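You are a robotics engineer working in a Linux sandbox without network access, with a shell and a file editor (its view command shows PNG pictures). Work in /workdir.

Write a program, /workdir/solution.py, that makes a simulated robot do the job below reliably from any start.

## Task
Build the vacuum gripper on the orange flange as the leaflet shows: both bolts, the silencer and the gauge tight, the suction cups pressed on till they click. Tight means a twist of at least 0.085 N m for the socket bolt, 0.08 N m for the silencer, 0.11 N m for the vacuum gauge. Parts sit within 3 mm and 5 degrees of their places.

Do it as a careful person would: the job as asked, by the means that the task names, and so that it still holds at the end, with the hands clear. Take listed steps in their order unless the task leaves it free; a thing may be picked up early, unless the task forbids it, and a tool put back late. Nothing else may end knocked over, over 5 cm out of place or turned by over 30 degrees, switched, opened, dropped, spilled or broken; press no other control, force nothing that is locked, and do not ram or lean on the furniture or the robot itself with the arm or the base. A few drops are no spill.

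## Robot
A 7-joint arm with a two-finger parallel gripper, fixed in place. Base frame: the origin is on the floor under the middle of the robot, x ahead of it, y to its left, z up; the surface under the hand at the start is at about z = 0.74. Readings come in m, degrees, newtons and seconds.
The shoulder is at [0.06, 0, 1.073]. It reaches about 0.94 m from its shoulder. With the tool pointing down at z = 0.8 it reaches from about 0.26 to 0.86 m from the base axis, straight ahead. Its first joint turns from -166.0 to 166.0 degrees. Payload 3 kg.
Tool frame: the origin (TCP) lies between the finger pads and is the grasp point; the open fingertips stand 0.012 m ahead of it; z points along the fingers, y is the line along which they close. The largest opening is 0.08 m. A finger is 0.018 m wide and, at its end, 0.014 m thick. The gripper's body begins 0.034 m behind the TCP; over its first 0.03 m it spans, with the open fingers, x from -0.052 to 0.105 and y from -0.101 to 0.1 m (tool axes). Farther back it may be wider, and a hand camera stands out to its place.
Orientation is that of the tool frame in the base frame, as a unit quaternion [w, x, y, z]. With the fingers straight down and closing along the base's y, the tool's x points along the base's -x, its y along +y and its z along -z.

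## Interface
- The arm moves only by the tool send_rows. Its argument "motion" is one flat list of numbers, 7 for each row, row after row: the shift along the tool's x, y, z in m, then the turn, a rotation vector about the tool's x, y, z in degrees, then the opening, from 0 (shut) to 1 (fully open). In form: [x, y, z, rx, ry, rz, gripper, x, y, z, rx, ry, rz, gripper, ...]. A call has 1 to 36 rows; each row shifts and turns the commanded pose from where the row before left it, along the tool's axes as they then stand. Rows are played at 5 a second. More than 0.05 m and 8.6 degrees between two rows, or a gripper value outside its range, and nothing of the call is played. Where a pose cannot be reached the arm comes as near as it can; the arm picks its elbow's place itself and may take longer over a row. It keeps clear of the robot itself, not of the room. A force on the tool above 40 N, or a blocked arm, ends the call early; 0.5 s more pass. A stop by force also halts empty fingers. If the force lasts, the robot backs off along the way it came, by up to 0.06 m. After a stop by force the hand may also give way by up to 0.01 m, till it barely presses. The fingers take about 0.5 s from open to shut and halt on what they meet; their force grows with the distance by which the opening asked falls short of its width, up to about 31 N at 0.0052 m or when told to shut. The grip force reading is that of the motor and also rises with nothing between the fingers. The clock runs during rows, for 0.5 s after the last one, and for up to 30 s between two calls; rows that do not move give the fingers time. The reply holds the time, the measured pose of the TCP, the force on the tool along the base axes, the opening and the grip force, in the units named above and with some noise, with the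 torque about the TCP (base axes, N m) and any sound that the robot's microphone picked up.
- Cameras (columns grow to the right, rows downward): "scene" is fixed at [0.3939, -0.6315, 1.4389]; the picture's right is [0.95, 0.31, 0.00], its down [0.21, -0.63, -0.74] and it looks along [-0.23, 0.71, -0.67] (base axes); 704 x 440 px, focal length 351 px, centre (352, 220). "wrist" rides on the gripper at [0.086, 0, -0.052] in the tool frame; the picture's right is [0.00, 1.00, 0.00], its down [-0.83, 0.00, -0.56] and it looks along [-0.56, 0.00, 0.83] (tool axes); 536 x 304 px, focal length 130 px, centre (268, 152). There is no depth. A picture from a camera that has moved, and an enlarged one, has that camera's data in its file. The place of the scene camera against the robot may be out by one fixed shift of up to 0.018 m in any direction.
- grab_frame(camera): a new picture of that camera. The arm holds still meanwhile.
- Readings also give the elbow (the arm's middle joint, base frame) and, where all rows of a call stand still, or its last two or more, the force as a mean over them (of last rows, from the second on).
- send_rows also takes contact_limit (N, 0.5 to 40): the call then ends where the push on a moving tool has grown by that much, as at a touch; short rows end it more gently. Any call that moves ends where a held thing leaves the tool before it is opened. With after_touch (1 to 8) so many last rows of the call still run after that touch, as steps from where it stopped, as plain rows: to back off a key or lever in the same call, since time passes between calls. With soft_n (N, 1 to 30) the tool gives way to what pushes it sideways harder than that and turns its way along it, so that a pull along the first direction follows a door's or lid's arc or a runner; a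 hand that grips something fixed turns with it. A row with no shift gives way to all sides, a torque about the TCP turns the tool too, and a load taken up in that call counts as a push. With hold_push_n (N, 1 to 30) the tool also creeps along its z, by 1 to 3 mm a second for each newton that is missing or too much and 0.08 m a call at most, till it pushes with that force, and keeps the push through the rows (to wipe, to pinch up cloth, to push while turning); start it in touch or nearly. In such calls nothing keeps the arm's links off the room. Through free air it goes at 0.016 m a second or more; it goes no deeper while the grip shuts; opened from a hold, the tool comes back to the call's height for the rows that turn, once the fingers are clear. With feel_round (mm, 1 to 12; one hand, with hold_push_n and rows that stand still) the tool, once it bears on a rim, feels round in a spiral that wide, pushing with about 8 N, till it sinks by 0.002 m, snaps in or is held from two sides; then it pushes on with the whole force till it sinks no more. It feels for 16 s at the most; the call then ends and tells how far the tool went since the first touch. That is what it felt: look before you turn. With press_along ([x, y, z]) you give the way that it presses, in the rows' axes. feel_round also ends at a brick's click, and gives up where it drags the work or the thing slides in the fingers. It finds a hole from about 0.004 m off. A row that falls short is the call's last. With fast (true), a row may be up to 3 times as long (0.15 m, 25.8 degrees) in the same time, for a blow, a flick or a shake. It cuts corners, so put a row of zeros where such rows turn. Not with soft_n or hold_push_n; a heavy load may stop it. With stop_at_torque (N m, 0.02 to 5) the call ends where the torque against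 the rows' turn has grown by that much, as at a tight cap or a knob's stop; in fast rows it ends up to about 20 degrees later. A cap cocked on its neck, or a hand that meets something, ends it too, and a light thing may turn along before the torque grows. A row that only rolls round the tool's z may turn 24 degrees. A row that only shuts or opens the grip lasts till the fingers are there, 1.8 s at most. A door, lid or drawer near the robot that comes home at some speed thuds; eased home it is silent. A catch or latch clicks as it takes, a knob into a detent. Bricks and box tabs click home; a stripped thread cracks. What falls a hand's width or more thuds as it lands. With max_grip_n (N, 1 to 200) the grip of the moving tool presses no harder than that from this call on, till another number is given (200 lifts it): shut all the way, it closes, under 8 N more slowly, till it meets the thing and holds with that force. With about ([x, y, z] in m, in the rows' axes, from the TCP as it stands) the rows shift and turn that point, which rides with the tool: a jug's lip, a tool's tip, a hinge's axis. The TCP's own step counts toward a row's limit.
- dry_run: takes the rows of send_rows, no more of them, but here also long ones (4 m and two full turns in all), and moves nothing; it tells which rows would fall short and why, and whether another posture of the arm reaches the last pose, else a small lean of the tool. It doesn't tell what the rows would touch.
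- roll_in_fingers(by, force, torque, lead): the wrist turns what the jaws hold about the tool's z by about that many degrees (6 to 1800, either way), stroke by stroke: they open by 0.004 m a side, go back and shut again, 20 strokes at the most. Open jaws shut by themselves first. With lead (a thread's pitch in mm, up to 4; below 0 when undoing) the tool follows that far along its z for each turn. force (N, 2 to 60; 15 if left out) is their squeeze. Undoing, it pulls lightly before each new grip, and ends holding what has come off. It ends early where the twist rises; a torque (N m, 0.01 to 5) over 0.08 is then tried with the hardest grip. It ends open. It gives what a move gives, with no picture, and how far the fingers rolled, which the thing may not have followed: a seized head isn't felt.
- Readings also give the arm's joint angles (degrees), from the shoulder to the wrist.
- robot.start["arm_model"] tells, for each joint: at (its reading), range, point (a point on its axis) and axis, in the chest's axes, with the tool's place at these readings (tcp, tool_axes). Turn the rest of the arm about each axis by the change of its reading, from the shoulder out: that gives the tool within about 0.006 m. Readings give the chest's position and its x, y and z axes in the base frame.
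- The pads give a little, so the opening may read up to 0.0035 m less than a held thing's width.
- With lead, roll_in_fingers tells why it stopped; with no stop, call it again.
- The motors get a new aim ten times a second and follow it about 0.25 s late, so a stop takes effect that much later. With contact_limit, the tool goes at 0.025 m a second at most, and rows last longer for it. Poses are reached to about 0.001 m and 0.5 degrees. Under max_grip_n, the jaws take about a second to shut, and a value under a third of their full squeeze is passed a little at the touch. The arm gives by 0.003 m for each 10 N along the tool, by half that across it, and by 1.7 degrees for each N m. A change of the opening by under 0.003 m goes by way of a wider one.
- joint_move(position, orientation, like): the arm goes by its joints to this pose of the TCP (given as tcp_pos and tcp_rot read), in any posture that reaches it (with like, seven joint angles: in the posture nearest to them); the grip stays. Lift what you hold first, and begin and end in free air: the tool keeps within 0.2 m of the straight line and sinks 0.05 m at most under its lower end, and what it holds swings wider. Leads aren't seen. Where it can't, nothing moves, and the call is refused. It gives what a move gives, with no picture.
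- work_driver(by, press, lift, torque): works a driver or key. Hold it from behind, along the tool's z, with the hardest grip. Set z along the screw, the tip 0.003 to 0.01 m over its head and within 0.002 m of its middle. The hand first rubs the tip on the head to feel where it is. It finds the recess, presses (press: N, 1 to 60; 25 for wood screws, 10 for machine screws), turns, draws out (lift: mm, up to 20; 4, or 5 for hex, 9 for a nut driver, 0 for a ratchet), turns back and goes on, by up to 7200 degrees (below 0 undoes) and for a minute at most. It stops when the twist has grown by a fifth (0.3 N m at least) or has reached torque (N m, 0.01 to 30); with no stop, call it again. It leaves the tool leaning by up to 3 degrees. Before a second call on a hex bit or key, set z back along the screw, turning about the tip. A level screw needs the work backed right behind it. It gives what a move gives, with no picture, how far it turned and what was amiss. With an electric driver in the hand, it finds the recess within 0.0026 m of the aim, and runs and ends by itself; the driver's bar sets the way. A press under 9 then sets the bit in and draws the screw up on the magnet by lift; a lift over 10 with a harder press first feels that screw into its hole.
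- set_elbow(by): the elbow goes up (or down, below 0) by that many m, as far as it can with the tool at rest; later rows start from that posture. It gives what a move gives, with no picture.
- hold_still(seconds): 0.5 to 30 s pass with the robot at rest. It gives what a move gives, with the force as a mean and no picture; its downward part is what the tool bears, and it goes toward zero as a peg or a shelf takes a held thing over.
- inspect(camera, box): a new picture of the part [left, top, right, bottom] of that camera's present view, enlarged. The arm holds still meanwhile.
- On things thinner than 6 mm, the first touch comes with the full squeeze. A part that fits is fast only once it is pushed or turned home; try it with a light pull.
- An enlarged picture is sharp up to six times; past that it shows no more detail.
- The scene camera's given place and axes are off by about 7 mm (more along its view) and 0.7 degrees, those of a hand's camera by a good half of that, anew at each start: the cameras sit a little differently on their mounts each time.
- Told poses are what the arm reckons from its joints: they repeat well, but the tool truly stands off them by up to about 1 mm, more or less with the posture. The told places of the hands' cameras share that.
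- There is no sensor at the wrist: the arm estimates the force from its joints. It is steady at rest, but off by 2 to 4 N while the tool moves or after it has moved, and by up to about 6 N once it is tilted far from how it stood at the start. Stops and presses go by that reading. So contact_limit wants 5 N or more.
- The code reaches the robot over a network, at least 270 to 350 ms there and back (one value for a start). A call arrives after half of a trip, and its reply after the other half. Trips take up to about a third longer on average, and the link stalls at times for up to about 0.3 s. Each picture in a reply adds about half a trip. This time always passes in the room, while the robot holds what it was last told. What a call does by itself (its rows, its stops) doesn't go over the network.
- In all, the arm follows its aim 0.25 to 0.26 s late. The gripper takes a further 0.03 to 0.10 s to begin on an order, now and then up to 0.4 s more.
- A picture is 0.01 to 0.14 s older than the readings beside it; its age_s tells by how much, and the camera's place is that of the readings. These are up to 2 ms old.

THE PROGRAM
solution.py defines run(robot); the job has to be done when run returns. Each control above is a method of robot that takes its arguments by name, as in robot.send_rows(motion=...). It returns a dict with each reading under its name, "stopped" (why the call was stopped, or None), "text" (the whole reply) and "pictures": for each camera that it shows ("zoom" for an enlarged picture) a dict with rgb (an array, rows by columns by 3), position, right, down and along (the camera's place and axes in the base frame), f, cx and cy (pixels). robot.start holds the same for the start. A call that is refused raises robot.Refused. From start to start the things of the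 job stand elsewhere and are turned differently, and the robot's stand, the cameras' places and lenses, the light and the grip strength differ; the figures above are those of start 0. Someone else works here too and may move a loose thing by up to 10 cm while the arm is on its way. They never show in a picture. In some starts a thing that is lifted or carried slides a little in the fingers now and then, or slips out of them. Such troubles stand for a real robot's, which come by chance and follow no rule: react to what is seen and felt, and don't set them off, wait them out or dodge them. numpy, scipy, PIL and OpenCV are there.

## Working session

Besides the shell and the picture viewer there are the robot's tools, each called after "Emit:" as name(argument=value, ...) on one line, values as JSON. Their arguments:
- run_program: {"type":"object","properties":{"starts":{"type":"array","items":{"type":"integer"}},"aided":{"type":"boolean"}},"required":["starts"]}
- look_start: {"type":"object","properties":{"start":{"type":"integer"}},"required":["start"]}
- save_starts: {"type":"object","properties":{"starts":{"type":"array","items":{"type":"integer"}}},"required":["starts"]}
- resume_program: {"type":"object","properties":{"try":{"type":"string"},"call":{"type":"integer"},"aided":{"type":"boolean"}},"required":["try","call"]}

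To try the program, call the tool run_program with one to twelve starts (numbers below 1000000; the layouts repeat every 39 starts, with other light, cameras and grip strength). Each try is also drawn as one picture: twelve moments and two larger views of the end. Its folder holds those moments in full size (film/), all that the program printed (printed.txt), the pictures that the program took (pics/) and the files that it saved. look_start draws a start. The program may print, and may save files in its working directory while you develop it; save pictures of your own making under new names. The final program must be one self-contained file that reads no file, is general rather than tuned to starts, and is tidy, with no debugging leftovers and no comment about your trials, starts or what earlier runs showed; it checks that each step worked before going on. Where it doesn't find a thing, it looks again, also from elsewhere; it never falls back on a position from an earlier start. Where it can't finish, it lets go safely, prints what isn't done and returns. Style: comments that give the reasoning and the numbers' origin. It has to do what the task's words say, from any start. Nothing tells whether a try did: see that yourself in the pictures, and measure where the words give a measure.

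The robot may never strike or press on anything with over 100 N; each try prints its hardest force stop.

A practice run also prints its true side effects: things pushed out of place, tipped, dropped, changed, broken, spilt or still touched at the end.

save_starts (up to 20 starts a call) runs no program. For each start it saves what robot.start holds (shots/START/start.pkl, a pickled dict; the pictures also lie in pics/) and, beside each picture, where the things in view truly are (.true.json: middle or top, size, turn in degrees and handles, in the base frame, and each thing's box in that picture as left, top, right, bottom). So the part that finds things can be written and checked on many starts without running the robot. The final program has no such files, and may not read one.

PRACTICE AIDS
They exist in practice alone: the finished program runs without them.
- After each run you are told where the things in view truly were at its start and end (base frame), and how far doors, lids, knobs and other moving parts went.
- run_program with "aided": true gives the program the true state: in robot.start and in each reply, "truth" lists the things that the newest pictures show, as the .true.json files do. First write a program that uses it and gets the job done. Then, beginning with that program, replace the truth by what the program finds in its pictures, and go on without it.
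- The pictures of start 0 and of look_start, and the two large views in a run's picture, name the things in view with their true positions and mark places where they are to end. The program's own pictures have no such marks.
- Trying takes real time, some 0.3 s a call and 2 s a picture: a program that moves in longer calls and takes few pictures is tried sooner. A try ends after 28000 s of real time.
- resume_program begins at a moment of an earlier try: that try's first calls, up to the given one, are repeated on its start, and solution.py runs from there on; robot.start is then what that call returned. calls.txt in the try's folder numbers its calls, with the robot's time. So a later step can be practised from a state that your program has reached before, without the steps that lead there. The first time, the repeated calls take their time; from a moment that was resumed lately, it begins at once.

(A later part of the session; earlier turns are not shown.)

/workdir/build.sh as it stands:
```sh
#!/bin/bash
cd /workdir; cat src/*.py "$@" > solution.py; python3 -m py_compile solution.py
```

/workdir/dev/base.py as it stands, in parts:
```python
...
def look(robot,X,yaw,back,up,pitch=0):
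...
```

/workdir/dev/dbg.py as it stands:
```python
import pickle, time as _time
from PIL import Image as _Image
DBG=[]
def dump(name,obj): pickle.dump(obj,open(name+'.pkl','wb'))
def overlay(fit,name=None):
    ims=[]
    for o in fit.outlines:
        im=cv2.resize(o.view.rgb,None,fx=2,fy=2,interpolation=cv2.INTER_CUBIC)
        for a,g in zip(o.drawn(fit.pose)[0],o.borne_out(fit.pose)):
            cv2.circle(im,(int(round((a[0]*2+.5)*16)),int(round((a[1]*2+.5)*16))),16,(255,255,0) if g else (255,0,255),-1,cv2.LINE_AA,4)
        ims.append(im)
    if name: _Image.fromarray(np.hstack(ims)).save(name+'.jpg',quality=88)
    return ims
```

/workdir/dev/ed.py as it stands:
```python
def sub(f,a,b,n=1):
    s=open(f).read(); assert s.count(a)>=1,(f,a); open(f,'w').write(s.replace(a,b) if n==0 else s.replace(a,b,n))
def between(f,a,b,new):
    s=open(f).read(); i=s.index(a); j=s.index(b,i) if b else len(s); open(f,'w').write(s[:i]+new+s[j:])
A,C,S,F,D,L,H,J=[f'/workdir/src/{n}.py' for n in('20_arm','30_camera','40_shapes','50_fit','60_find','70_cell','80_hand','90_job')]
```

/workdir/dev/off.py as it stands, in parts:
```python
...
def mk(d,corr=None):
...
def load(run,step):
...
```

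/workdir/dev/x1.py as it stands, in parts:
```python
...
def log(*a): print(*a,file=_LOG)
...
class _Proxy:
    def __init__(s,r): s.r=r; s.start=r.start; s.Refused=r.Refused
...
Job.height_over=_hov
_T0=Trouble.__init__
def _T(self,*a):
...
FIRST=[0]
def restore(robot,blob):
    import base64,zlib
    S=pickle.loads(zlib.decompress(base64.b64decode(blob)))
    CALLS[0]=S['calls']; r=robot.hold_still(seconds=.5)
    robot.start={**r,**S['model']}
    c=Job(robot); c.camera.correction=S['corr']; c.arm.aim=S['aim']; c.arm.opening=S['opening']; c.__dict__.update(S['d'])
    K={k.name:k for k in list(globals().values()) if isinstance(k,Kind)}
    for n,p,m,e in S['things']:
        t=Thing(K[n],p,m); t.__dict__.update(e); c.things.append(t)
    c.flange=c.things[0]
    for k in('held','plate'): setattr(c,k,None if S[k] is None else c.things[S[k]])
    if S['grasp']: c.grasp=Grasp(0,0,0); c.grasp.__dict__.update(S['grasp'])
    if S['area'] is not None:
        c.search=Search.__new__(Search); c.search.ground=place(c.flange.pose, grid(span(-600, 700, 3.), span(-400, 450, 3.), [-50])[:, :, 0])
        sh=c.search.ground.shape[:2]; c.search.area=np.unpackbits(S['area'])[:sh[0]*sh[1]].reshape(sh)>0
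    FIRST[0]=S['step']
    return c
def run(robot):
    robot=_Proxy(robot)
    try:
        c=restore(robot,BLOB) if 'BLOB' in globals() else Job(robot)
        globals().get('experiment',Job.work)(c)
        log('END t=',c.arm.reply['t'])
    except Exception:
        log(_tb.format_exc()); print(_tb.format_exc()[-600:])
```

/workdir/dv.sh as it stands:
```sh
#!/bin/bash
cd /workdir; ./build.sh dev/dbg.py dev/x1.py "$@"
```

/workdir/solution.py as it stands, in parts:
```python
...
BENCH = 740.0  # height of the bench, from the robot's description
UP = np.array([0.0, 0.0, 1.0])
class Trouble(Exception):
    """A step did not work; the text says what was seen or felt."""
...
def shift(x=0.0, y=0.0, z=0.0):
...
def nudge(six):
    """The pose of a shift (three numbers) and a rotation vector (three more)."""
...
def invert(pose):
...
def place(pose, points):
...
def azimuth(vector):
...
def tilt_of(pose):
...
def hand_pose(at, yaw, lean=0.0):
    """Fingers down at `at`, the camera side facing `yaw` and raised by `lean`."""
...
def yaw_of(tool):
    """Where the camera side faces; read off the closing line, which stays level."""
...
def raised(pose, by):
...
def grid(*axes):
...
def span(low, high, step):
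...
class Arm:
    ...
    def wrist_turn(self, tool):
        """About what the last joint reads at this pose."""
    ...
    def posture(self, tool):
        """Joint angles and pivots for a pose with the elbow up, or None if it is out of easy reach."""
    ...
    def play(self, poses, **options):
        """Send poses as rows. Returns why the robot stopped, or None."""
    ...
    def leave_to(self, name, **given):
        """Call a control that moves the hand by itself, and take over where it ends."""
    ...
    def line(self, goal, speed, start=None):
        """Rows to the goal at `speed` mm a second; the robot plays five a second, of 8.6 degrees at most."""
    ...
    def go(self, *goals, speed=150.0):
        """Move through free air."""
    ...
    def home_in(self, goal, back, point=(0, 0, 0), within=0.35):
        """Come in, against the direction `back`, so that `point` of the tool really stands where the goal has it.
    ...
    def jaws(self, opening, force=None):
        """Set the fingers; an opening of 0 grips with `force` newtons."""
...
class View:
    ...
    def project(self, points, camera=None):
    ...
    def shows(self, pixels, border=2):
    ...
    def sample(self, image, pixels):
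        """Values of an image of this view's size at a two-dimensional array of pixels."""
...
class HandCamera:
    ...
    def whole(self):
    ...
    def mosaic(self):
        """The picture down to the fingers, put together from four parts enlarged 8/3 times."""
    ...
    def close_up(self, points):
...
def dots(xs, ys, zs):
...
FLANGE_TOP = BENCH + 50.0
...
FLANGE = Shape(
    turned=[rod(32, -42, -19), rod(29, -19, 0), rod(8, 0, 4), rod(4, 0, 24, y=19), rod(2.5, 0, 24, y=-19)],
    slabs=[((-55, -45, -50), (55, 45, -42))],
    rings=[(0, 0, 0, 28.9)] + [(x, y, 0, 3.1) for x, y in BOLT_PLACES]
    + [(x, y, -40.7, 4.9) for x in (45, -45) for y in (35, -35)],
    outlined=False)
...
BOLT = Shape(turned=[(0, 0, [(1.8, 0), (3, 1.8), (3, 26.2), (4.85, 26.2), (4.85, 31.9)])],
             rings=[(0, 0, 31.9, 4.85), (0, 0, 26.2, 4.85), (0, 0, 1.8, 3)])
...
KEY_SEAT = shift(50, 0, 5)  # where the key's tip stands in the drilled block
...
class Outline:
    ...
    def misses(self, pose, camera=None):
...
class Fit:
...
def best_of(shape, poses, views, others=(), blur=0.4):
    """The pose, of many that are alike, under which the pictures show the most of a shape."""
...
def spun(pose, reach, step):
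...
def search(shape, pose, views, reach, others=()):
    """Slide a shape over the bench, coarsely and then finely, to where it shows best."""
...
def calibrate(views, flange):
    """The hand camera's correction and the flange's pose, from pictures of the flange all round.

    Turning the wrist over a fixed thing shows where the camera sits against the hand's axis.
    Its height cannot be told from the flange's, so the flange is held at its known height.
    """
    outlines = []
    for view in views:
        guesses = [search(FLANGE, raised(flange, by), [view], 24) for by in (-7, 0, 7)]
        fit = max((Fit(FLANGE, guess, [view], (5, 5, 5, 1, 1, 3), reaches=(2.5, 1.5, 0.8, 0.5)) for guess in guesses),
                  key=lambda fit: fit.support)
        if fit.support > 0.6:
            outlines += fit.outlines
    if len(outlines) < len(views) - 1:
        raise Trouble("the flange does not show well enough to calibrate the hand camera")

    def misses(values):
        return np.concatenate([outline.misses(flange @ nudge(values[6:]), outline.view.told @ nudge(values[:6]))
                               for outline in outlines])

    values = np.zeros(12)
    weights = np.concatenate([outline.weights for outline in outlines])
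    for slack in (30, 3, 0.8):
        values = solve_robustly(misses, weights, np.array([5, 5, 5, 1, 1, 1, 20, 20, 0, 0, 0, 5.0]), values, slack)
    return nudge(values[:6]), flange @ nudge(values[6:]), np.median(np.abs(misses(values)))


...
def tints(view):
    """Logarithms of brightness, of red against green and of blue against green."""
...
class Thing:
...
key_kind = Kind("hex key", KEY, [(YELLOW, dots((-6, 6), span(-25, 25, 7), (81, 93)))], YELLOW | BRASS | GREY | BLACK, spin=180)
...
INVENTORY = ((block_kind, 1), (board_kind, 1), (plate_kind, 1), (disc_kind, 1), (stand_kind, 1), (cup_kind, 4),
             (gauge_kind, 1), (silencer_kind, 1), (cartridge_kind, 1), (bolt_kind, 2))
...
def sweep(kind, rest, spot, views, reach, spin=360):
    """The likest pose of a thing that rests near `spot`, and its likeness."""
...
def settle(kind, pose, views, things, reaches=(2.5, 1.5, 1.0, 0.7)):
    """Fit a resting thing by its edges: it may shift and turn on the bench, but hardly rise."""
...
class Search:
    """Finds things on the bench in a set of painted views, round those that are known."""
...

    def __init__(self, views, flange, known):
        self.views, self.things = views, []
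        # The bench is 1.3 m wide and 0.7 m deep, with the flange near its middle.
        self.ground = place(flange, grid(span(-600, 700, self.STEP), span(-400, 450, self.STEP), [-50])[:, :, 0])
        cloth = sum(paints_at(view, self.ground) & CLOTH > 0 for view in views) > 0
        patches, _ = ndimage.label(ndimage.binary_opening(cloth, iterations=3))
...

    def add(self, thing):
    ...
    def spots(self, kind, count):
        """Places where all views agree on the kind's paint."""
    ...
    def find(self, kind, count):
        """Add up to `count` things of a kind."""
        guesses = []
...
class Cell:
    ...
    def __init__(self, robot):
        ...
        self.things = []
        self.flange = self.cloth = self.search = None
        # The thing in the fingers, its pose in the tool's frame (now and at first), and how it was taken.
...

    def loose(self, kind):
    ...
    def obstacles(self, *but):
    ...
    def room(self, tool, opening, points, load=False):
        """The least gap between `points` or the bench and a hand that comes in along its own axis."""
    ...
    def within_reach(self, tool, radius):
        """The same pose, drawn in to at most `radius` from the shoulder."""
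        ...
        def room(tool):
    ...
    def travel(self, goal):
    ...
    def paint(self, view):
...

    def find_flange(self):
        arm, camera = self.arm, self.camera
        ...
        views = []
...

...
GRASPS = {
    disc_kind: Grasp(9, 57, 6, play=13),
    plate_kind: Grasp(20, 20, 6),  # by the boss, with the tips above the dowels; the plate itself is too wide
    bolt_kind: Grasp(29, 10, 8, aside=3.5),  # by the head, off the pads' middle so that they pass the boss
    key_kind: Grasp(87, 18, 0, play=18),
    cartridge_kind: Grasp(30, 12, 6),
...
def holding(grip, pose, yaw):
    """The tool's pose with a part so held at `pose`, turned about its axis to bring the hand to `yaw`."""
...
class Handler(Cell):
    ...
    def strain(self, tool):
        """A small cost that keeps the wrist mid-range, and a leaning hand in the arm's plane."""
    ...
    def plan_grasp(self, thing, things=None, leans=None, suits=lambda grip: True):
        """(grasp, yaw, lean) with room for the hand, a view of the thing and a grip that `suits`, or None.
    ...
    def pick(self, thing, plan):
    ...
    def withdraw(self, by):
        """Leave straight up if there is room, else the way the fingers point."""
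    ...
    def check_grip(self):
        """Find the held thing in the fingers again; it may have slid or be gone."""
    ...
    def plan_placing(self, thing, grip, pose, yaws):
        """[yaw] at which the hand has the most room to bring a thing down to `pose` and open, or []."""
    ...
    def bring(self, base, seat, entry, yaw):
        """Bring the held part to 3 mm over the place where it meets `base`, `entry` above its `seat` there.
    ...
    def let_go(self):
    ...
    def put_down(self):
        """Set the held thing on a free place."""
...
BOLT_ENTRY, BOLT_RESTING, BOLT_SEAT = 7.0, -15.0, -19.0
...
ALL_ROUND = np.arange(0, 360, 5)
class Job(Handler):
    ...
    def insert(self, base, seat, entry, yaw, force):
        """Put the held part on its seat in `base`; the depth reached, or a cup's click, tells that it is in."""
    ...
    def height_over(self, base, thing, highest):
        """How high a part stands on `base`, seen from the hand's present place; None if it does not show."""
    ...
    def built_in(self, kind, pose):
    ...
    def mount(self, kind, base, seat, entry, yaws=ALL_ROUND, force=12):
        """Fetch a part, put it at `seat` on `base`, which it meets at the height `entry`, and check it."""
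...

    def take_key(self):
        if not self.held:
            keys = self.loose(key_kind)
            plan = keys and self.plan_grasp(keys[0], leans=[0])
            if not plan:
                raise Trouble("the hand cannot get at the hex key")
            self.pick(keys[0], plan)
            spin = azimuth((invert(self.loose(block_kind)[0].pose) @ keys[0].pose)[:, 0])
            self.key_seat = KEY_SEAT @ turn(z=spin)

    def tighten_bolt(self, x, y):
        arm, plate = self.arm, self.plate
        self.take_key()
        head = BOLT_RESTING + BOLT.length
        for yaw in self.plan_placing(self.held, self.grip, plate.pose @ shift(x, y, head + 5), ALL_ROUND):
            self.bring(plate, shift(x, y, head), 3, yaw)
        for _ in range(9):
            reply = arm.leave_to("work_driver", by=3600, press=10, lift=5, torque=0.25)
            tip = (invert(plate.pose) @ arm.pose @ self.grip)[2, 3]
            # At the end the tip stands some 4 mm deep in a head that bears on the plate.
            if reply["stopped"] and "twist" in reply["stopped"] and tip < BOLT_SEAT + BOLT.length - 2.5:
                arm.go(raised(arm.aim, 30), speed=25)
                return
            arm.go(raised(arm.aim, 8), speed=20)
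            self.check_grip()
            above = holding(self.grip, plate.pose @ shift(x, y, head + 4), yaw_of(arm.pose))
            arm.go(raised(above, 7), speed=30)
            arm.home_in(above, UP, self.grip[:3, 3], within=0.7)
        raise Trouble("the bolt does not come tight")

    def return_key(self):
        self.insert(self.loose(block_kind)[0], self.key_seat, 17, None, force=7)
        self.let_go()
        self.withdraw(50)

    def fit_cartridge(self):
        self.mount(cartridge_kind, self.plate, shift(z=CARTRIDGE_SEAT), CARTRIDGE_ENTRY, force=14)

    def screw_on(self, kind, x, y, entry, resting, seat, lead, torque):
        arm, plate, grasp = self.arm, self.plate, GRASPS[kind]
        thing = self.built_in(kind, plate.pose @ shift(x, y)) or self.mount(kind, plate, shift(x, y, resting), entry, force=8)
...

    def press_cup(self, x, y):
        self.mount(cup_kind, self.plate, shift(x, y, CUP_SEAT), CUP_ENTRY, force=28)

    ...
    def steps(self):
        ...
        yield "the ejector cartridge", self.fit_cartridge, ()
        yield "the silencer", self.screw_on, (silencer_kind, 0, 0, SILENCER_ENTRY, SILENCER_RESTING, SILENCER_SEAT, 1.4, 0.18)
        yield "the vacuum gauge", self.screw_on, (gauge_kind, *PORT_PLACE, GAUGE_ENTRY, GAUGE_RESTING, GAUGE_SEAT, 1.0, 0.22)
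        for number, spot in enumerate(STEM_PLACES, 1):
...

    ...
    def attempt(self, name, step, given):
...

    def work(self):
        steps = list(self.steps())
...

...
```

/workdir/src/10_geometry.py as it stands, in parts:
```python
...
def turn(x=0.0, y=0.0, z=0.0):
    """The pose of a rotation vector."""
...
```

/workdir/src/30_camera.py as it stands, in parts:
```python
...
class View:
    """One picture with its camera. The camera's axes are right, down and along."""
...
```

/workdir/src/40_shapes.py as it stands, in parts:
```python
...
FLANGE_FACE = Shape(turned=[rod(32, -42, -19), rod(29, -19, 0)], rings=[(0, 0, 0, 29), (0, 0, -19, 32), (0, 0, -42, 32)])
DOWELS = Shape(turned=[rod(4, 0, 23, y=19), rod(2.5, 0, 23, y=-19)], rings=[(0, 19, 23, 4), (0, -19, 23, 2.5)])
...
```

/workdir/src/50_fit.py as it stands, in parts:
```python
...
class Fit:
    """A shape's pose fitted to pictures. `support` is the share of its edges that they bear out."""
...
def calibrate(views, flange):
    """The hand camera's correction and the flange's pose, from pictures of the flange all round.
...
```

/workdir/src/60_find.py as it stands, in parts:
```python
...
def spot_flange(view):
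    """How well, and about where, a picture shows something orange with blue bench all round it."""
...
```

View /workdir/start0/pics/000_scene.png

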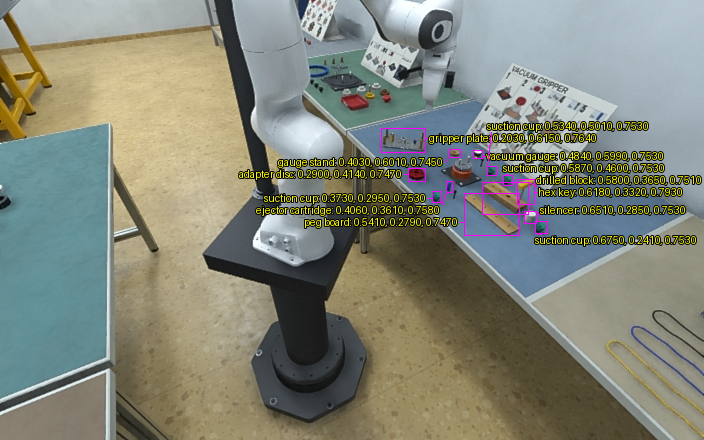

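```bash
cd /workdir; ls dev runs/023_start0 runs/024_start0 | head -120; ls -t /workdir/*.py /tmp/*.py 2>/dev/null | head; sed -n '/^def experiment/,$p' solution.py; cut -c1-260 runs/024_start0/log.txt | tail -50
```

```text
dev:
C6.pkl
P6.pkl
base.py
blob.py
dbg.py
e1.py
e2.py
e3.py
e4.py
e5.py
ed.py
find0.py
fitdev.py
g1.py
g2.py
g3.py
g4.py
g5.py
g6.py
mont.py
off.py
r1.py
r2.py
res.py
shp.py
surv.py
t1.py
t2.py
t3.py
x1.py

runs/023_start0:
calls.txt
film
film.png
log.txt
o001_check_grip.jpg
o002_check_grip.jpg
o003_check_grip.jpg
o004_check_grip.jpg
o005_check_grip.jpg
pics
printed.txt
solution.py

runs/024_start0:
calls.txt
film
film.png
log.txt
o001_height_over.jpg
o002_height_over.jpg
o003_height_over.jpg
o004_height_over.jpg
o005_height_over.jpg
o006_height_over.jpg
o007_height_over.jpg
o008_height_over.jpg
o009_height_over.jpg
o010_height_over.jpg
o011_height_over.jpg
o012_height_over.jpg
pics
printed.txt
solution.py
/workdir/solution.py
/tmp/exp.py
/tmp/t.py
/workdir/ov.py
/tmp/v.py
/tmp/t3.py
/tmp/t2.py
/workdir/tl.py
def experiment(c):
    arm=c.arm; g=GRASPS[silencer_kind]
    def Y(): return [t for t in c.arm.robot.grab_frame(camera='wrist')['truth'] if t['name']=='silencer'][0]
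    print(Y())
    tool=g.tool(c.plate.pose@shift(0,0,20),yaw_of(arm.pose),0)
    arm.opening=g.opening; c.travel(raised(tool,25)); arm.home_in(tool,UP)
    def roll(by,f,tq):
        r=arm.leave_to("roll_in_fingers",by=by,force=f,torque=tq,lead=1.4*np.sign(by)); arm.opening=arm.width
        print(by,f,tq,'rolled',r['fingers rolled'],r['strokes'],(r['stopped'] or '')[:25],r.get('heard'),'yaw',Y()['yaw'],'w',arm.width,(arm.pose-tool)[:3,3].round(1))
    def twist(n,tq=None):
        arm.jaws(0,200); m=[arm.reply['moment'][2]]; y=[Y()['yaw']]
        for i in range(n):
            arm.play([arm.aim@turn(z=2)]); m.append(arm.reply['moment'][2]); y.append(Y()['yaw'])
        arm.jaws(g.opening); print('twist',m,y,'open',arm.reply['moment'][2],Y()['yaw'])
    for i in range(2):
        roll(-60,30,2.0); arm.jaws(g.opening); arm.go(raised(tool,7)); arm.home_in(tool,UP)
        roll(360,15,.18); roll(40,60,.3); roll(40,60,.3)
    roll(-30,30,2.0); arm.jaws(g.opening); arm.go(raised(tool,7)); arm.home_in(tool,UP); twist(22)
  t=709.2 set_elbow {'by': 0.2} 
     tcp_pos: [0.4402, 0.4586, 0.9115]; wrist_force: [0.3, -0.4, 0.1]; moment: [-0.15, -0.14, -0.02]; width: 0.0389; grasp_force: 0.2; out of reach, approached as far as the arm can: row 1
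  home_in [0.2  0.23 0.5 ] 4.6s
  t=743.9 roll_in_fingers {'by': 180, 'force': 15, 'torque': 0.18, 'lead': 1.4} STOP:the twist at the wrist rose to the torque asked for
     tcp_pos: [0.4389, 0.4591, 0.8514]; wrist_force: [1.4, 0.7, 0.0]; mean force: [1.4, 0.4, 0.08]; moment: [-0.2, -0.14, -0.16]; width: 0.0392; grasp_force: 0.1; fingers rolled: 111.0; strokes: 4; stopped: the twist at the wrist rose to the torque asked for
 o1 height_over PLATE 0.79 [ 0.26 -0.24  0.18  0.    0.   -0.16]
 o2 height_over SILENCER 0.79 [ 0.08  0.06 -0.33  0.03  0.17  0.  ]
 o3 height_over SILENCER 0.80 [ 0.08  0.06 -0.23  0.02  0.17  0.  ]
  height silencer 20.16 want 19.5
  home_in [-0.1   0.33 -0.  ] 2.2s
  t=794.8 roll_in_fingers {'by': 180, 'force': 15, 'torque': 0.25, 'lead': 1.4} STOP:the twist at the wrist rose to the torque asked for
     tcp_pos: [0.4395, 0.4593, 0.8508]; wrist_force: [0.7, -0.2, -0.4]; mean force: [0.41, -0.34, -0.43]; moment: [-0.18, -0.13, -0.04]; width: 0.0392; grasp_force: 0.1; fingers rolled: 123.0; strokes: 6; stopped: the twist at the wrist rose to the torque aske
 o4 height_over PLATE 0.81 [ 0.29 -0.3   0.25  0.    0.   -0.16]
 o5 height_over SILENCER 0.75 [ 0.1   0.03 -0.24 -0.1  -0.14  0.  ]
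 o6 height_over SILENCER 0.73 [ 0.1   0.03 -0.13 -0.1  -0.14  0.  ]
  height silencer 20.26 want 19.5
  home_in [-0.1  -0.17  0.9 ] 4.5s
  t=825.7 roll_in_fingers {'by': 180, 'force': 15, 'torque': 0.35, 'lead': 1.4} 
     tcp_pos: [0.4384, 0.4591, 0.8522]; wrist_force: [1.2, -0.8, 0.3]; mean force: [0.2, -0.79, 0.35]; moment: [0.11, -0.03, -0.07]; width: 0.04; grasp_force: 0.0; fingers rolled: 180.0; strokes: 2
 o7 height_over PLATE 0.75 [ 0.33 -0.33  0.28  0.    0.   -0.29]
 o8 height_over SILENCER 0.80 [ 0.07  0.05 -0.09  0.08  0.18  0.  ]
 o9 height_over SILENCER 0.79 [ 0.07  0.04 -0.37  0.07  0.18  0.  ]
  height silencer 20.01 want 19.5
  home_in [-0.3   0.13  0.2 ] 4.6s
  t=852.8 roll_in_fingers {'by': 180, 'force': 15, 'torque': 0.6, 'lead': 1.4} 
     tcp_pos: [0.437, 0.4593, 0.8507]; wrist_force: [0.1, 0.2, 0.4]; mean force: [-0.19, 1.0, 0.19]; moment: [-0.04, -0.13, -0.05]; width: 0.0389; grasp_force: 0.1; fingers rolled: 180.0; strokes: 2
 o10 height_over PLATE 0.81 [ 0.21 -0.25  0.38  0.    0.   -0.25]
 o11 height_over SILENCER 0.85 [0.07 0.01 0.   0.07 0.14 0.  ]
 o12 height_over SILENCER 0.85 [ 0.06  0.01 -0.28  0.08  0.13  0.  ]
  height silencer 20.1 want 19.5
END t= 855.0
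```

```bash
cd /workdir; cat runs/025_start0/printed.txt | cut -c1-700; cat runs/024_start0/printed.txt | cut -c1-400; cat runs/023_start0/log.txt | cut -c1-330 | tail -40
```

```text
{'name': 'silencer', 'centre': [0.439, 0.46, 0.837], 'size': [0.026, 0.026, 0.027], 'yaw': 23.0, 'tilt': 0, 'foot_top_z': [0.824, 0.851]}
-60 30 2.0 rolled -60.0 1  None yaw 83.0 w 38.9 [-0.3 -0.5  0.3]
360 15 0.18 rolled 65.0 3 the twist at the wrist ro None yaw 20.0 w 39.4 [-0.6 -0.9 -0. ]
40 60 0.3 rolled 7.0 2 the twist at the wrist ro None yaw 23.0 w 39.199999999999996 [-0.5 -0.5 -0. ]
40 60 0.3 rolled 11.0 2 the twist at the wrist ro None yaw 23.0 w 40.0 [-0.6 -0.5  0.2]
-60 30 2.0 rolled -60.0 1  None yaw 82.0 w 38.9 [-0.3 -0.6  0.1]
360 15 0.18 rolled 64.0 3 the twist at the wrist ro None yaw 20.0 w 40.0 [-0.3 -0.2  0.1]
40 60 0.3 rolled 8.0 2 the twist at the wrist ro None yaw 23.0 w 39.199999999999996 [-0.1  0.1  0.1]
40 60 0.3 rolled 12.0 2 the twist at the wrist ro None yaw 21.0 w 39.800000000000004 [0.  0.2 0.2]
-30 30 2.0 rolled -30.0 1  None yaw 51.0 w 38.9 [-0.1  0.3  0.2]
twist [0.05, 0.12, 0.15, 0.13, 0.1, 0.11, 0.14, 0.11, 0.12, 0.1, 0.12, 0.14, 0.16, 0.12, 0.14, 0.07, 0.27, 0.43, 0.43, 0.42, 0.44, 0.39, 0.32] [50.0, 48.0, 46.0, 44.0, 42.0, 40.0, 38.0, 36.0, 34.0, 32.0, 30.0, 28.0, 26.0, 24.0, 22.0, 20.0, 19.0, 19.0, 19.0, 19.0, 19.0, 19.0, 19.0] open 0.03 19.0
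[69.2, 21.1, -19.7, 116.6, 11.0, 44.1, 69.2]
[69.2, 21.1, -19.7, 116.6, 11.0, 44.1, 69.2] (np.float64(0.7888201080947659), np.float64(0.17921081544715406)) 709.2
0.18 111.0 the twist at the wrist rose to the torque asked for None [63.7, 27.1, -13.3, 117.3, 10.0, 36.7, 69.6]
20.163728906697315 [20.0]
0.25 123.0 the twist at the wrist rose to the torque asked for None [62.9, 27.0, -12.5, 117.5, 9.4, 36.1, 16.8]
20.258640704670597 [23.0]
0.35 180.0 None None [58.6, 26.5, -8.2, 117.5, 7.0, 36.6, 71.4]
20.013986038462804 [19.0]
0.6 180.0 None None [64.0, 27.1, -13.3, 117.4, 9.2, 36.9, 71.1]
20.10412630424844 [19.0]
  home_in [0.24 0.19 0.25] 1.2s
  t=536.9 work_driver {'by': 720, 'press': 10, 'lift': 5, 'torque': 0.25} STOP:the twist has grown
     tcp_pos: [0.4251, 0.4717, 0.8996]; wrist_force: [0.3, -0.7, -1.2]; moment: [0.08, 0.06, -0.1]; width: 0.0176; grasp_force: 30.5; turned: 5.0; stopped: the twist has grown
 o1 check_grip KEY 0.94 [ 0.03  0.1  -0.37  0.25 -0.08 -0.29]
  home_in [-0.07 -0.24 -0.29] 3.4s
  t=553.0 work_driver {'by': 720, 'press': 10, 'lift': 5, 'torque': 0.25} STOP:the twist has grown
     tcp_pos: [0.4248, 0.4718, 0.8996]; wrist_force: [1.2, 1.3, 2.5]; moment: [-0.16, 0.08, -0.08]; width: 0.0176; grasp_force: 30.8; turned: 0.0; stopped: the twist has grown
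 o2 check_grip KEY 0.77 [ 0.06  0.06 -0.27  0.29 -0.34 -0.36]
  home_in [ 0.21  0.14 -0.39] 1.2s
  t=566.6 work_driver {'by': 720, 'press': 10, 'lift': 5, 'torque': 0.5} STOP:the twist has grown
     tcp_pos: [0.4253, 0.4725, 0.8994]; wrist_force: [0.1, 0.5, 0.0]; moment: [-0.18, -0.05, -0.03]; width: 0.0176; grasp_force: 31.2; turned: 5.0; stopped: the twist has grown
 o3 check_grip KEY 0.92 [ 0.05  0.11 -0.33  0.53 -0.23 -0.75]
  home_in [ 0.12 -0.04 -0.03] 1.2s
  t=580.5 work_driver {'by': 720, 'press': 10, 'lift': 5, 'torque': 1.0} STOP:the grip bears no more twist
     tcp_pos: [0.4243, 0.4719, 0.8993]; wrist_force: [-0.6, 2.0, -0.1]; moment: [-0.14, -0.2, -0.09]; width: 0.0176; grasp_force: 31.1; turned: 4.0; stopped: the grip bears no more twist
 o4 check_grip KEY 0.90 [ 0.07  0.01 -0.1   0.37 -0.13 -0.48]
  home_in [-0.06 -0.31 -0.26] 3.6s
  t=596.8 work_driver {'by': 720, 'press': 10, 'lift': 5, 'torque': 2.0} STOP:the grip bears no more twist
     tcp_pos: [0.4248, 0.4728, 0.8995]; wrist_force: [0.1, 0.1, -0.7]; moment: [-0.28, 0.16, -0.15]; width: 0.0176; grasp_force: 30.5; turned: 4.0; stopped: the grip bears no more twist
 o5 check_grip KEY 0.88 [ 0.04  0.04 -0.27  0.39  0.2  -0.58]
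END t= 598.2
```

```bash
cd /workdir; cat > /tmp/t.py <<'P'
exec(open('/workdir/dev/off.py').read())
out=[]
for s in range(39):
    st=pickle.load(open(f'/workdir/shots/{s}/start.pkl','rb'))
    sc,sp=spot_flange(View(st['pictures']['wrist'])); sc2,sp2=spot_flange(View(st['pictures']['scene']))
    out.append(f"{s}:{sc:.3f}/{sc2:.3f}/{np.linalg.norm(sp-sp2):.0f}")
print(*out)
for f in sorted(glob.glob('/workdir/runs/*/data.pkl')):
    D=pickle.load(open(f,'rb'))
    if 'cal' not in D or 'flange' not in D: continue
    try: views=[mk(v) for v in D['cal']]
    except Exception as e: continue
    corr,pose,_=calibrate(views,D['flange0'])
    views=[mk(v,corr) for v in D['cal']]
    print(f[14:-9],[round(Fit(DOWELS,pose@turn(z=a),views,(0.1,0.1,1,0,0,0.1),[(FLANGE_FACE,pose)],reaches=(0.6,0.4)).support,2) for a in (0,180)],end=' | ')
P
python3 /tmp/t.py
```

```text
0:0.127/0.124/33 1:0.098/0.089/17 2:0.109/0.108/62 3:0.091/0.114/4 4:0.040/0.010/37 5:0.093/0.016/30 6:0.083/0.112/12 7:0.054/0.001/218 8:0.100/0.082/9 9:0.087/0.090/11 10:0.110/0.119/34 11:0.115/0.105/29 12:0.103/0.123/20 13:0.123/0.100/22 14:0.112/0.106/40 15:0.053/0.097/42 16:0.065/0.098/4 17:0.081/0.115/20 18:0.123/0.127/29 19:0.096/0.101/41 20:0.112/0.100/20 21:0.089/0.102/49 22:0.034/0.101/23 23:0.124/0.136/9 24:0.071/0.078/6 25:0.118/0.004/495 26:0.091/0.073/17 27:0.119/0.120/34 28:0.093/0.065/16 29:0.087/0.089/22 30:0.093/0.090/20 31:0.105/0.123/23 32:0.056/0.128/27 33:0.090/0.095/49 34:0.119/0.101/9 35:0.073/0.072/20 36:0.104/0.054/18 37:0.102/0.120/32 38:0.114/0.120/24Traceback (most recent call last):
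  File "/tmp/t.py", line 13, in <module>
    corr,pose,_=calibrate(views,D['flange0'])
                                ~^^^^^^^^^^^
KeyError: 'flange0'
```

```bash
cd /workdir; sed -i "s/if 'cal' not in D or 'flange' not in D: continue/if 'cal' not in D or 'flange0' not in D: continue/; s/^for s in range(39):/for s in range(0):/" /tmp/t.py; python3 /tmp/t.py
```

```text
009_start1 [np.float64(0.85), np.float64(0.27)] | 009_start14 [np.float64(0.86), np.float64(0.34)] | 009_start17 [np.float64(0.86), np.float64(0.34)] | 009_start18 [np.float64(0.8), np.float64(0.28)] | 009_start20 [np.float64(0.83), np.float64(0.29)] | 009_start3 [np.float64(0.83), np.float64(0.25)] | 009_start31 [np.float64(0.84), np.float64(0.27)] | 009_start34 [np.float64(0.85), np.float64(0.32)] | 009_start38 [np.float64(0.84), np.float64(0.31)] | 009_start5 [np.float64(0.81), np.float64(0.32)] | 009_start7 [np.float64(0.85), np.float64(0.37)] | 009_start9 [np.float64(0.74), np.float64(0.32)] | 
```

```bash
cd /workdir; cat > /tmp/e.py <<'P'
exec(open('/workdir/dev/ed.py').read())
between(L,'    def find_flange(self):',None,'''    def look_for_flange(self):
        """About where the flange is; if it does not show from here, the arm rises and swings round to look."""
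        arm = self.arm
        lookout = self.within_reach(hand_pose((*arm.aim[:2, 3], BENCH + 330), yaw_of(arm.aim)), 550)
        for swing in (None, 0, 30, 60, 30, 0, -30, -60):
            if swing is not None:
                arm.go(shift(*arm.shoulder) @ turn(z=swing) @ shift(*-arm.shoulder) @ lookout)
            score, spot = spot_flange(self.camera.whole())
            if score > 0.02:  # the flange scores 0.03 to 0.13, other orange things under 0.01
                return np.array([*spot[:2], FLANGE_TOP])
        raise Trouble("the orange flange is not to be seen")

    def find_flange(self):
        """Find the flange, and calibrate the hand camera on it."""
        arm, camera = self.arm, self.camera
        spot = self.look_for_flange()
        facing = azimuth(spot - arm.shoulder) + 180
        arm.go(hand_pose(spot + 200 * UP, facing) @ shift(x=20), speed=200)
        view = camera.close_up(spot + dots((-90, 90), (-90, 90), (-40, 0)))
        pose = search(FLANGE_FACE, shift(*spot), [view], 55)
        pose = best_of(FLANGE, spun(pose @ turn(z=facing + 90), 90, 1.5), [view], blur=0.8)
        pose = Fit(FLANGE, pose, [view], (3, 3, 5, 0, 0, 3)).pose
        pose = raised(pose, FLANGE_TOP - pose[2, 3])
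        views = []
        for swing, back, up in ((90, 0, 95), (0, 0, 95), (0, 70, 110), (-90, 70, 95), (-90, 0, 95), (-180, 0, 95)):
            arm.go(hand_pose(pose[:3, 3] + up * UP, facing - swing) @ shift(x=-back), speed=200)
            views.append(camera.close_up(place(pose, dots((-55, 55), (-45, 45), (-42, 0)))))
        # The flange is screwed down square to the bench, so its pose serves as the bench's frame too.
        camera.correction, self.bench = calibrate(views, pose)
        for view in views:
            view.pose = view.told @ camera.correction
        pose = max((self.bench, self.bench @ turn(z=180)), key=lambda pose: Fit(
            DOWELS, pose, views, (0.1, 0.1, 1, 0, 0, 0.1), [(FLANGE_FACE, pose)], (0.6, 0.4)).support)
        self.flange = Thing(flange_kind, pose, mounted=True)
        self.things = [self.flange]

    def survey(self):
        """Look over the bench from 280 mm up and find all that is not yet built in; from more places if a thing is missing."""
        known = [thing for thing in self.things if thing.mounted or thing.perched]
        wanted = [(kind, count - sum(thing.kind is kind for thing in known + [self.held] if thing))
                  for kind, count in INVENTORY]
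        views = []
        for places in (((-170, -30), (40, -30), (250, -30), (0, 110)),
                       ((-230, 90), (-330, -130), (-60, -170), (190, -170), (400, -130), (260, 90))):
            for x, y in places:
                tool = hand_pose(place(self.bench, (x, y, 230)), azimuth(self.bench[:, 0]) - 90)
                tool = self.within_reach(tool, 740)
                if self.arm.posture(tool):
                    self.travel(tool)
                    views.append(self.camera.mosaic())
            if self.cloth is None:
                pixels = views[1].project(place(self.bench, grid(span(-200, 300, 10), span(-200, 150, 10), [-50])[:, :, 0]))
                self.cloth = np.median(views[1].sample(tints(views[1]), pixels)[views[1].shows(pixels)], 0)
            self.search = Search([self.paint(view) for view in views], self.bench, known)
            if not any(thing.kind is leaflet_kind for thing in known):
                pose, _ = sweep(leaflet_kind, turn(x=-34), self.bench @ shift(0, 220, -50), views, 100, 60)
                self.search.add(Thing(leaflet_kind, pose, mounted=True))
            missing = [kind for kind, count in wanted if count and self.search.find(kind, count) < count]
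            self.things = self.search.things + [self.held] * bool(self.held)
            if not missing:
                break


''')
sub(L,'self.flange = self.cloth = self.search = None','self.flange = self.bench = self.cloth = self.search = None')
sub(F,'''    return nudge(values[:6]), flange @ nudge(values[6:]), np.median(np.abs(misses(values)))''','''    return nudge(values[:6]), flange @ nudge(values[6:])''')
between(D,'        """Add up to `count` things of a kind."""',None,'''        """Add up to `count` things of a kind. Returns how many were found."""
        guesses, found = [], 0
        for spot in self.spots(kind, count + 3):
            reach = 40 if kind.spin else 12
            for rest in kind.rests:
                pose, likeness = sweep(kind, rest, shift(*spot), self.views, reach)
                if likeness > 0.45:
                    fit = settle(kind, pose, self.views, self.things)
                    # Where two ways of standing look alike, upright is the likelier.
                    merit = likeness * (0.3 + fit.support) * (1.0 if tilt_of(rest) < 1 else 0.9)
                    guesses.append((merit, Thing(kind, fit.pose)))
        for merit, thing in sorted(guesses, key=lambda guess: -guess[0]):
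            if found < count and merit > 0.55 and kind.likeness([thing.pose], self.views)[0] > 0.45 and all(
                    np.linalg.norm(thing.middle - other.middle) > 10 for other in self.things):
                thing.merit = merit
                self.add(thing)
                found += 1
                if kind is block_kind:
                    seat = thing.pose @ KEY_SEAT
                    poses = spun(seat, 90, 2)
                    self.add(Thing(key_kind, poses[int(np.argmax(key_kind.likeness(poses, self.views)))]))
        return found


''')
sub(D,'def __init__(self, views, flange, known):','def __init__(self, views, bench, known):')
sub(D,'self.ground = place(flange, grid','self.ground = place(bench, grid')
between(J,'    def take_key(self):','    def fit_cartridge','''    def take_key(self):
        """Hold the key along the tool's axis; if it has slid askew, put it back and take it anew."""
        if self.held:
            self.check_grip()
            if self.held.kind is not key_kind:
                self.put_down()
            elif np.hypot(*self.grip[:2, 3]) > 3 or tilt_of(self.grip) < 177:
                self.return_key()
        if not self.held:
            keys = self.loose(key_kind)
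            plan = keys and self.plan_grasp(keys[0], leans=[0])
            if not plan:
                raise Trouble("the hand cannot get at the hex key")
            self.pick(keys[0], plan)
            spin = azimuth((invert(self.loose(block_kind)[0].pose) @ keys[0].pose)[:, 0])
            self.key_seat = KEY_SEAT @ turn(z=spin)

    def tighten_bolt(self, x, y):
        """Drive the bolt until the twist has risen twice running, with its head down on the plate."""
        arm, plate = self.arm, self.plate
        head, tight = BOLT_RESTING + BOLT.length, 0
        self.take_key()
        for yaw in self.plan_placing(self.held, self.grip, plate.pose @ shift(x, y, head + 5), ALL_ROUND):
            self.bring(plate, shift(x, y, head), 3, yaw)
            for _ in range(10):
                # 0.25 N m is three times what is asked, and well over the wrist's own friction of 0.1.
                reply = arm.leave_to("work_driver", by=3600, press=10, lift=5, torque=0.25)
                tip = (invert(plate.pose) @ arm.pose @ self.grip)[2, 3]
                # At the end the tip stands some 4 mm deep in a head that bears on the plate.
                seated = "twist" in (reply["stopped"] or "") and tip < BOLT_SEAT + BOLT.length - 2.5
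                tight = tight + 1 if seated else 0
                arm.go(raised(arm.aim, 8), speed=20)
                if tight > 1 and reply["turned"] < 30:
                    return arm.go(raised(arm.aim, 25), speed=50)
                self.check_grip()
                if np.hypot(*self.grip[:2, 3]) > 3:
                    raise Trouble("the key has slid askew in the fingers")
                above = holding(self.grip, plate.pose @ shift(x, y, head + 4), yaw_of(arm.pose))
                arm.go(raised(above, 7), speed=30)
                arm.home_in(above, UP, self.grip[:3, 3], within=0.7)
        raise Trouble("the bolt does not come tight")

    def return_key(self):
        if self.held:
            self.insert(self.loose(block_kind)[0], self.key_seat, 17, None, force=7)
            self.let_go()
            self.withdraw(50)

''')
between(J,'    def screw_on(','    def press_cup','''    def twist_home(self, opening):
        """Turn a seated part on with the hardest grip, and open without turning back. Returns the twist that it bore.

        Rolling may end a few degrees back from the seat, so the last turn is made by hand.
        """
        arm = self.arm
        arm.play([arm.aim @ turn(z=angle) for angle in (2, 4)])
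        arm.jaws(0, 200)
        arm.play([arm.aim @ turn(z=0.01)])
        return 0

    def screw_on(self, kind, x, y, entry, resting, seat, lead, torque):
        arm, plate, grasp = self.arm, self.plate, GRASPS[kind]
        thing = self.built_in(kind, plate.pose @ shift(x, y)) or self.mount(kind, plate, shift(x, y, resting), entry, force=8)
        # It is taken anew, square and centred, since the wrist turns it about the tool's axis.
        points = self.obstacles()
        tools = [grasp.tool(plate.pose @ shift(x, y, (resting + seat) / 2 + 1), yaw, 0) for yaw in ALL_ROUND]
        tool = min((tool for tool in tools if -150 < arm.wrist_turn(tool) < 60),
                   key=lambda tool: self.strain(tool) - min(self.room(tool, grasp.opening, points), 4))
        arm.opening = grasp.opening
        self.travel(raised(tool, 25))
        arm.home_in(tool, UP)
        for _ in range(4):
            reply = arm.leave_to("roll_in_fingers", by=1440, force=15, torque=torque + 0.1, lead=lead)
            arm.opening = arm.width
            if reply["stopped"]:
                break
        arm.jaws(grasp.opening)
        tool = grasp.tool(plate.pose @ shift(x, y, seat + 1), yaw_of(tool), 0)
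        arm.go(raised(arm.aim, 12), raised(tool, 12), speed=40)
        arm.home_in(tool, UP)
        borne = self.twist_home(grasp.opening)
        self.withdraw(55)
        thing.pose = plate.pose @ shift(x, y, seat)
        height = self.height_over(plate, thing, 6)
        if borne < torque + 0.03 or height is None or height > seat + 1.8:
            raise Trouble(f"the {kind.name} does not come tight")

''')
between(J,'''        arm.play([arm.aim @ turn(z=angle) for angle in (2, 4)])''','    def screw_on','''
        def step():
            arm.play([arm.aim @ turn(z=2), arm.aim @ turn(z=4)])
            return arm.reply["moment"][2]

        # The reading includes the wrist's own friction, which shows while the fingers are open.
        idle = np.mean([step() for _ in range(3)][1:])
        arm.jaws(0, 200)
        twists = [0.0]
        while len(twists) < 9 and min(twists[-2:]) < 0.2:
            twists.append(step() - idle)
        arm.jaws(opening)
        return np.mean(twists[-2:])

''')
sub(J,'SILENCER_SEAT, 1.4, 0.18)','SILENCER_SEAT, 1.4, 0.08)')
sub(J,'GAUGE_SEAT, 1.0, 0.22)','GAUGE_SEAT, 1.0, 0.11)')
between(J,'    def work(self):','def run(robot)','''    def give_up(self):
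        """Leave nothing in the fingers."""
        for way in (self.recover, self.return_key if self.held and self.held.kind is key_kind else self.put_down):
            try:
                if self.held:
                    way()
            except (Trouble, self.arm.robot.Refused) as trouble:
                print(f"letting go: {trouble}")

    def work(self):
        steps = list(self.steps())
        while steps and self.attempt(*steps[0]):
            steps.pop(0)
        if self.held:
            self.give_up()
        self.arm.play(self.arm.line(raised(self.arm.aim, 60), 100))
        print("Not done: " + ", ".join(name for name, _, _ in steps) if steps else "The gripper is built.")


''')
X='/workdir/dev/x1.py'
sub(X,"c.search.ground=place(c.flange.pose,","c.search.ground=place(c.flange.pose if c.bench is None else c.bench,")
sub(X,"    FIRST[0]=S['step']","    FIRST[0]=S['step']\n    if c.bench is None: c.bench=c.flange.pose")
sub(X,"_T0=Trouble.__init__","""_tw=Job.twist_home
def _twh(self,o):
    t=self.arm.reply['t']; r=_tw(self,o); log('  twist borne',round(r,2),f"{self.arm.reply['t']-t:.0f}s"); return r
Job.twist_home=_twh
_T0=Trouble.__init__""")
P
python3 /tmp/e.py && ./dv.sh && grep -n "def \|^class" solution.py | wc -l
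```

```text
198
```

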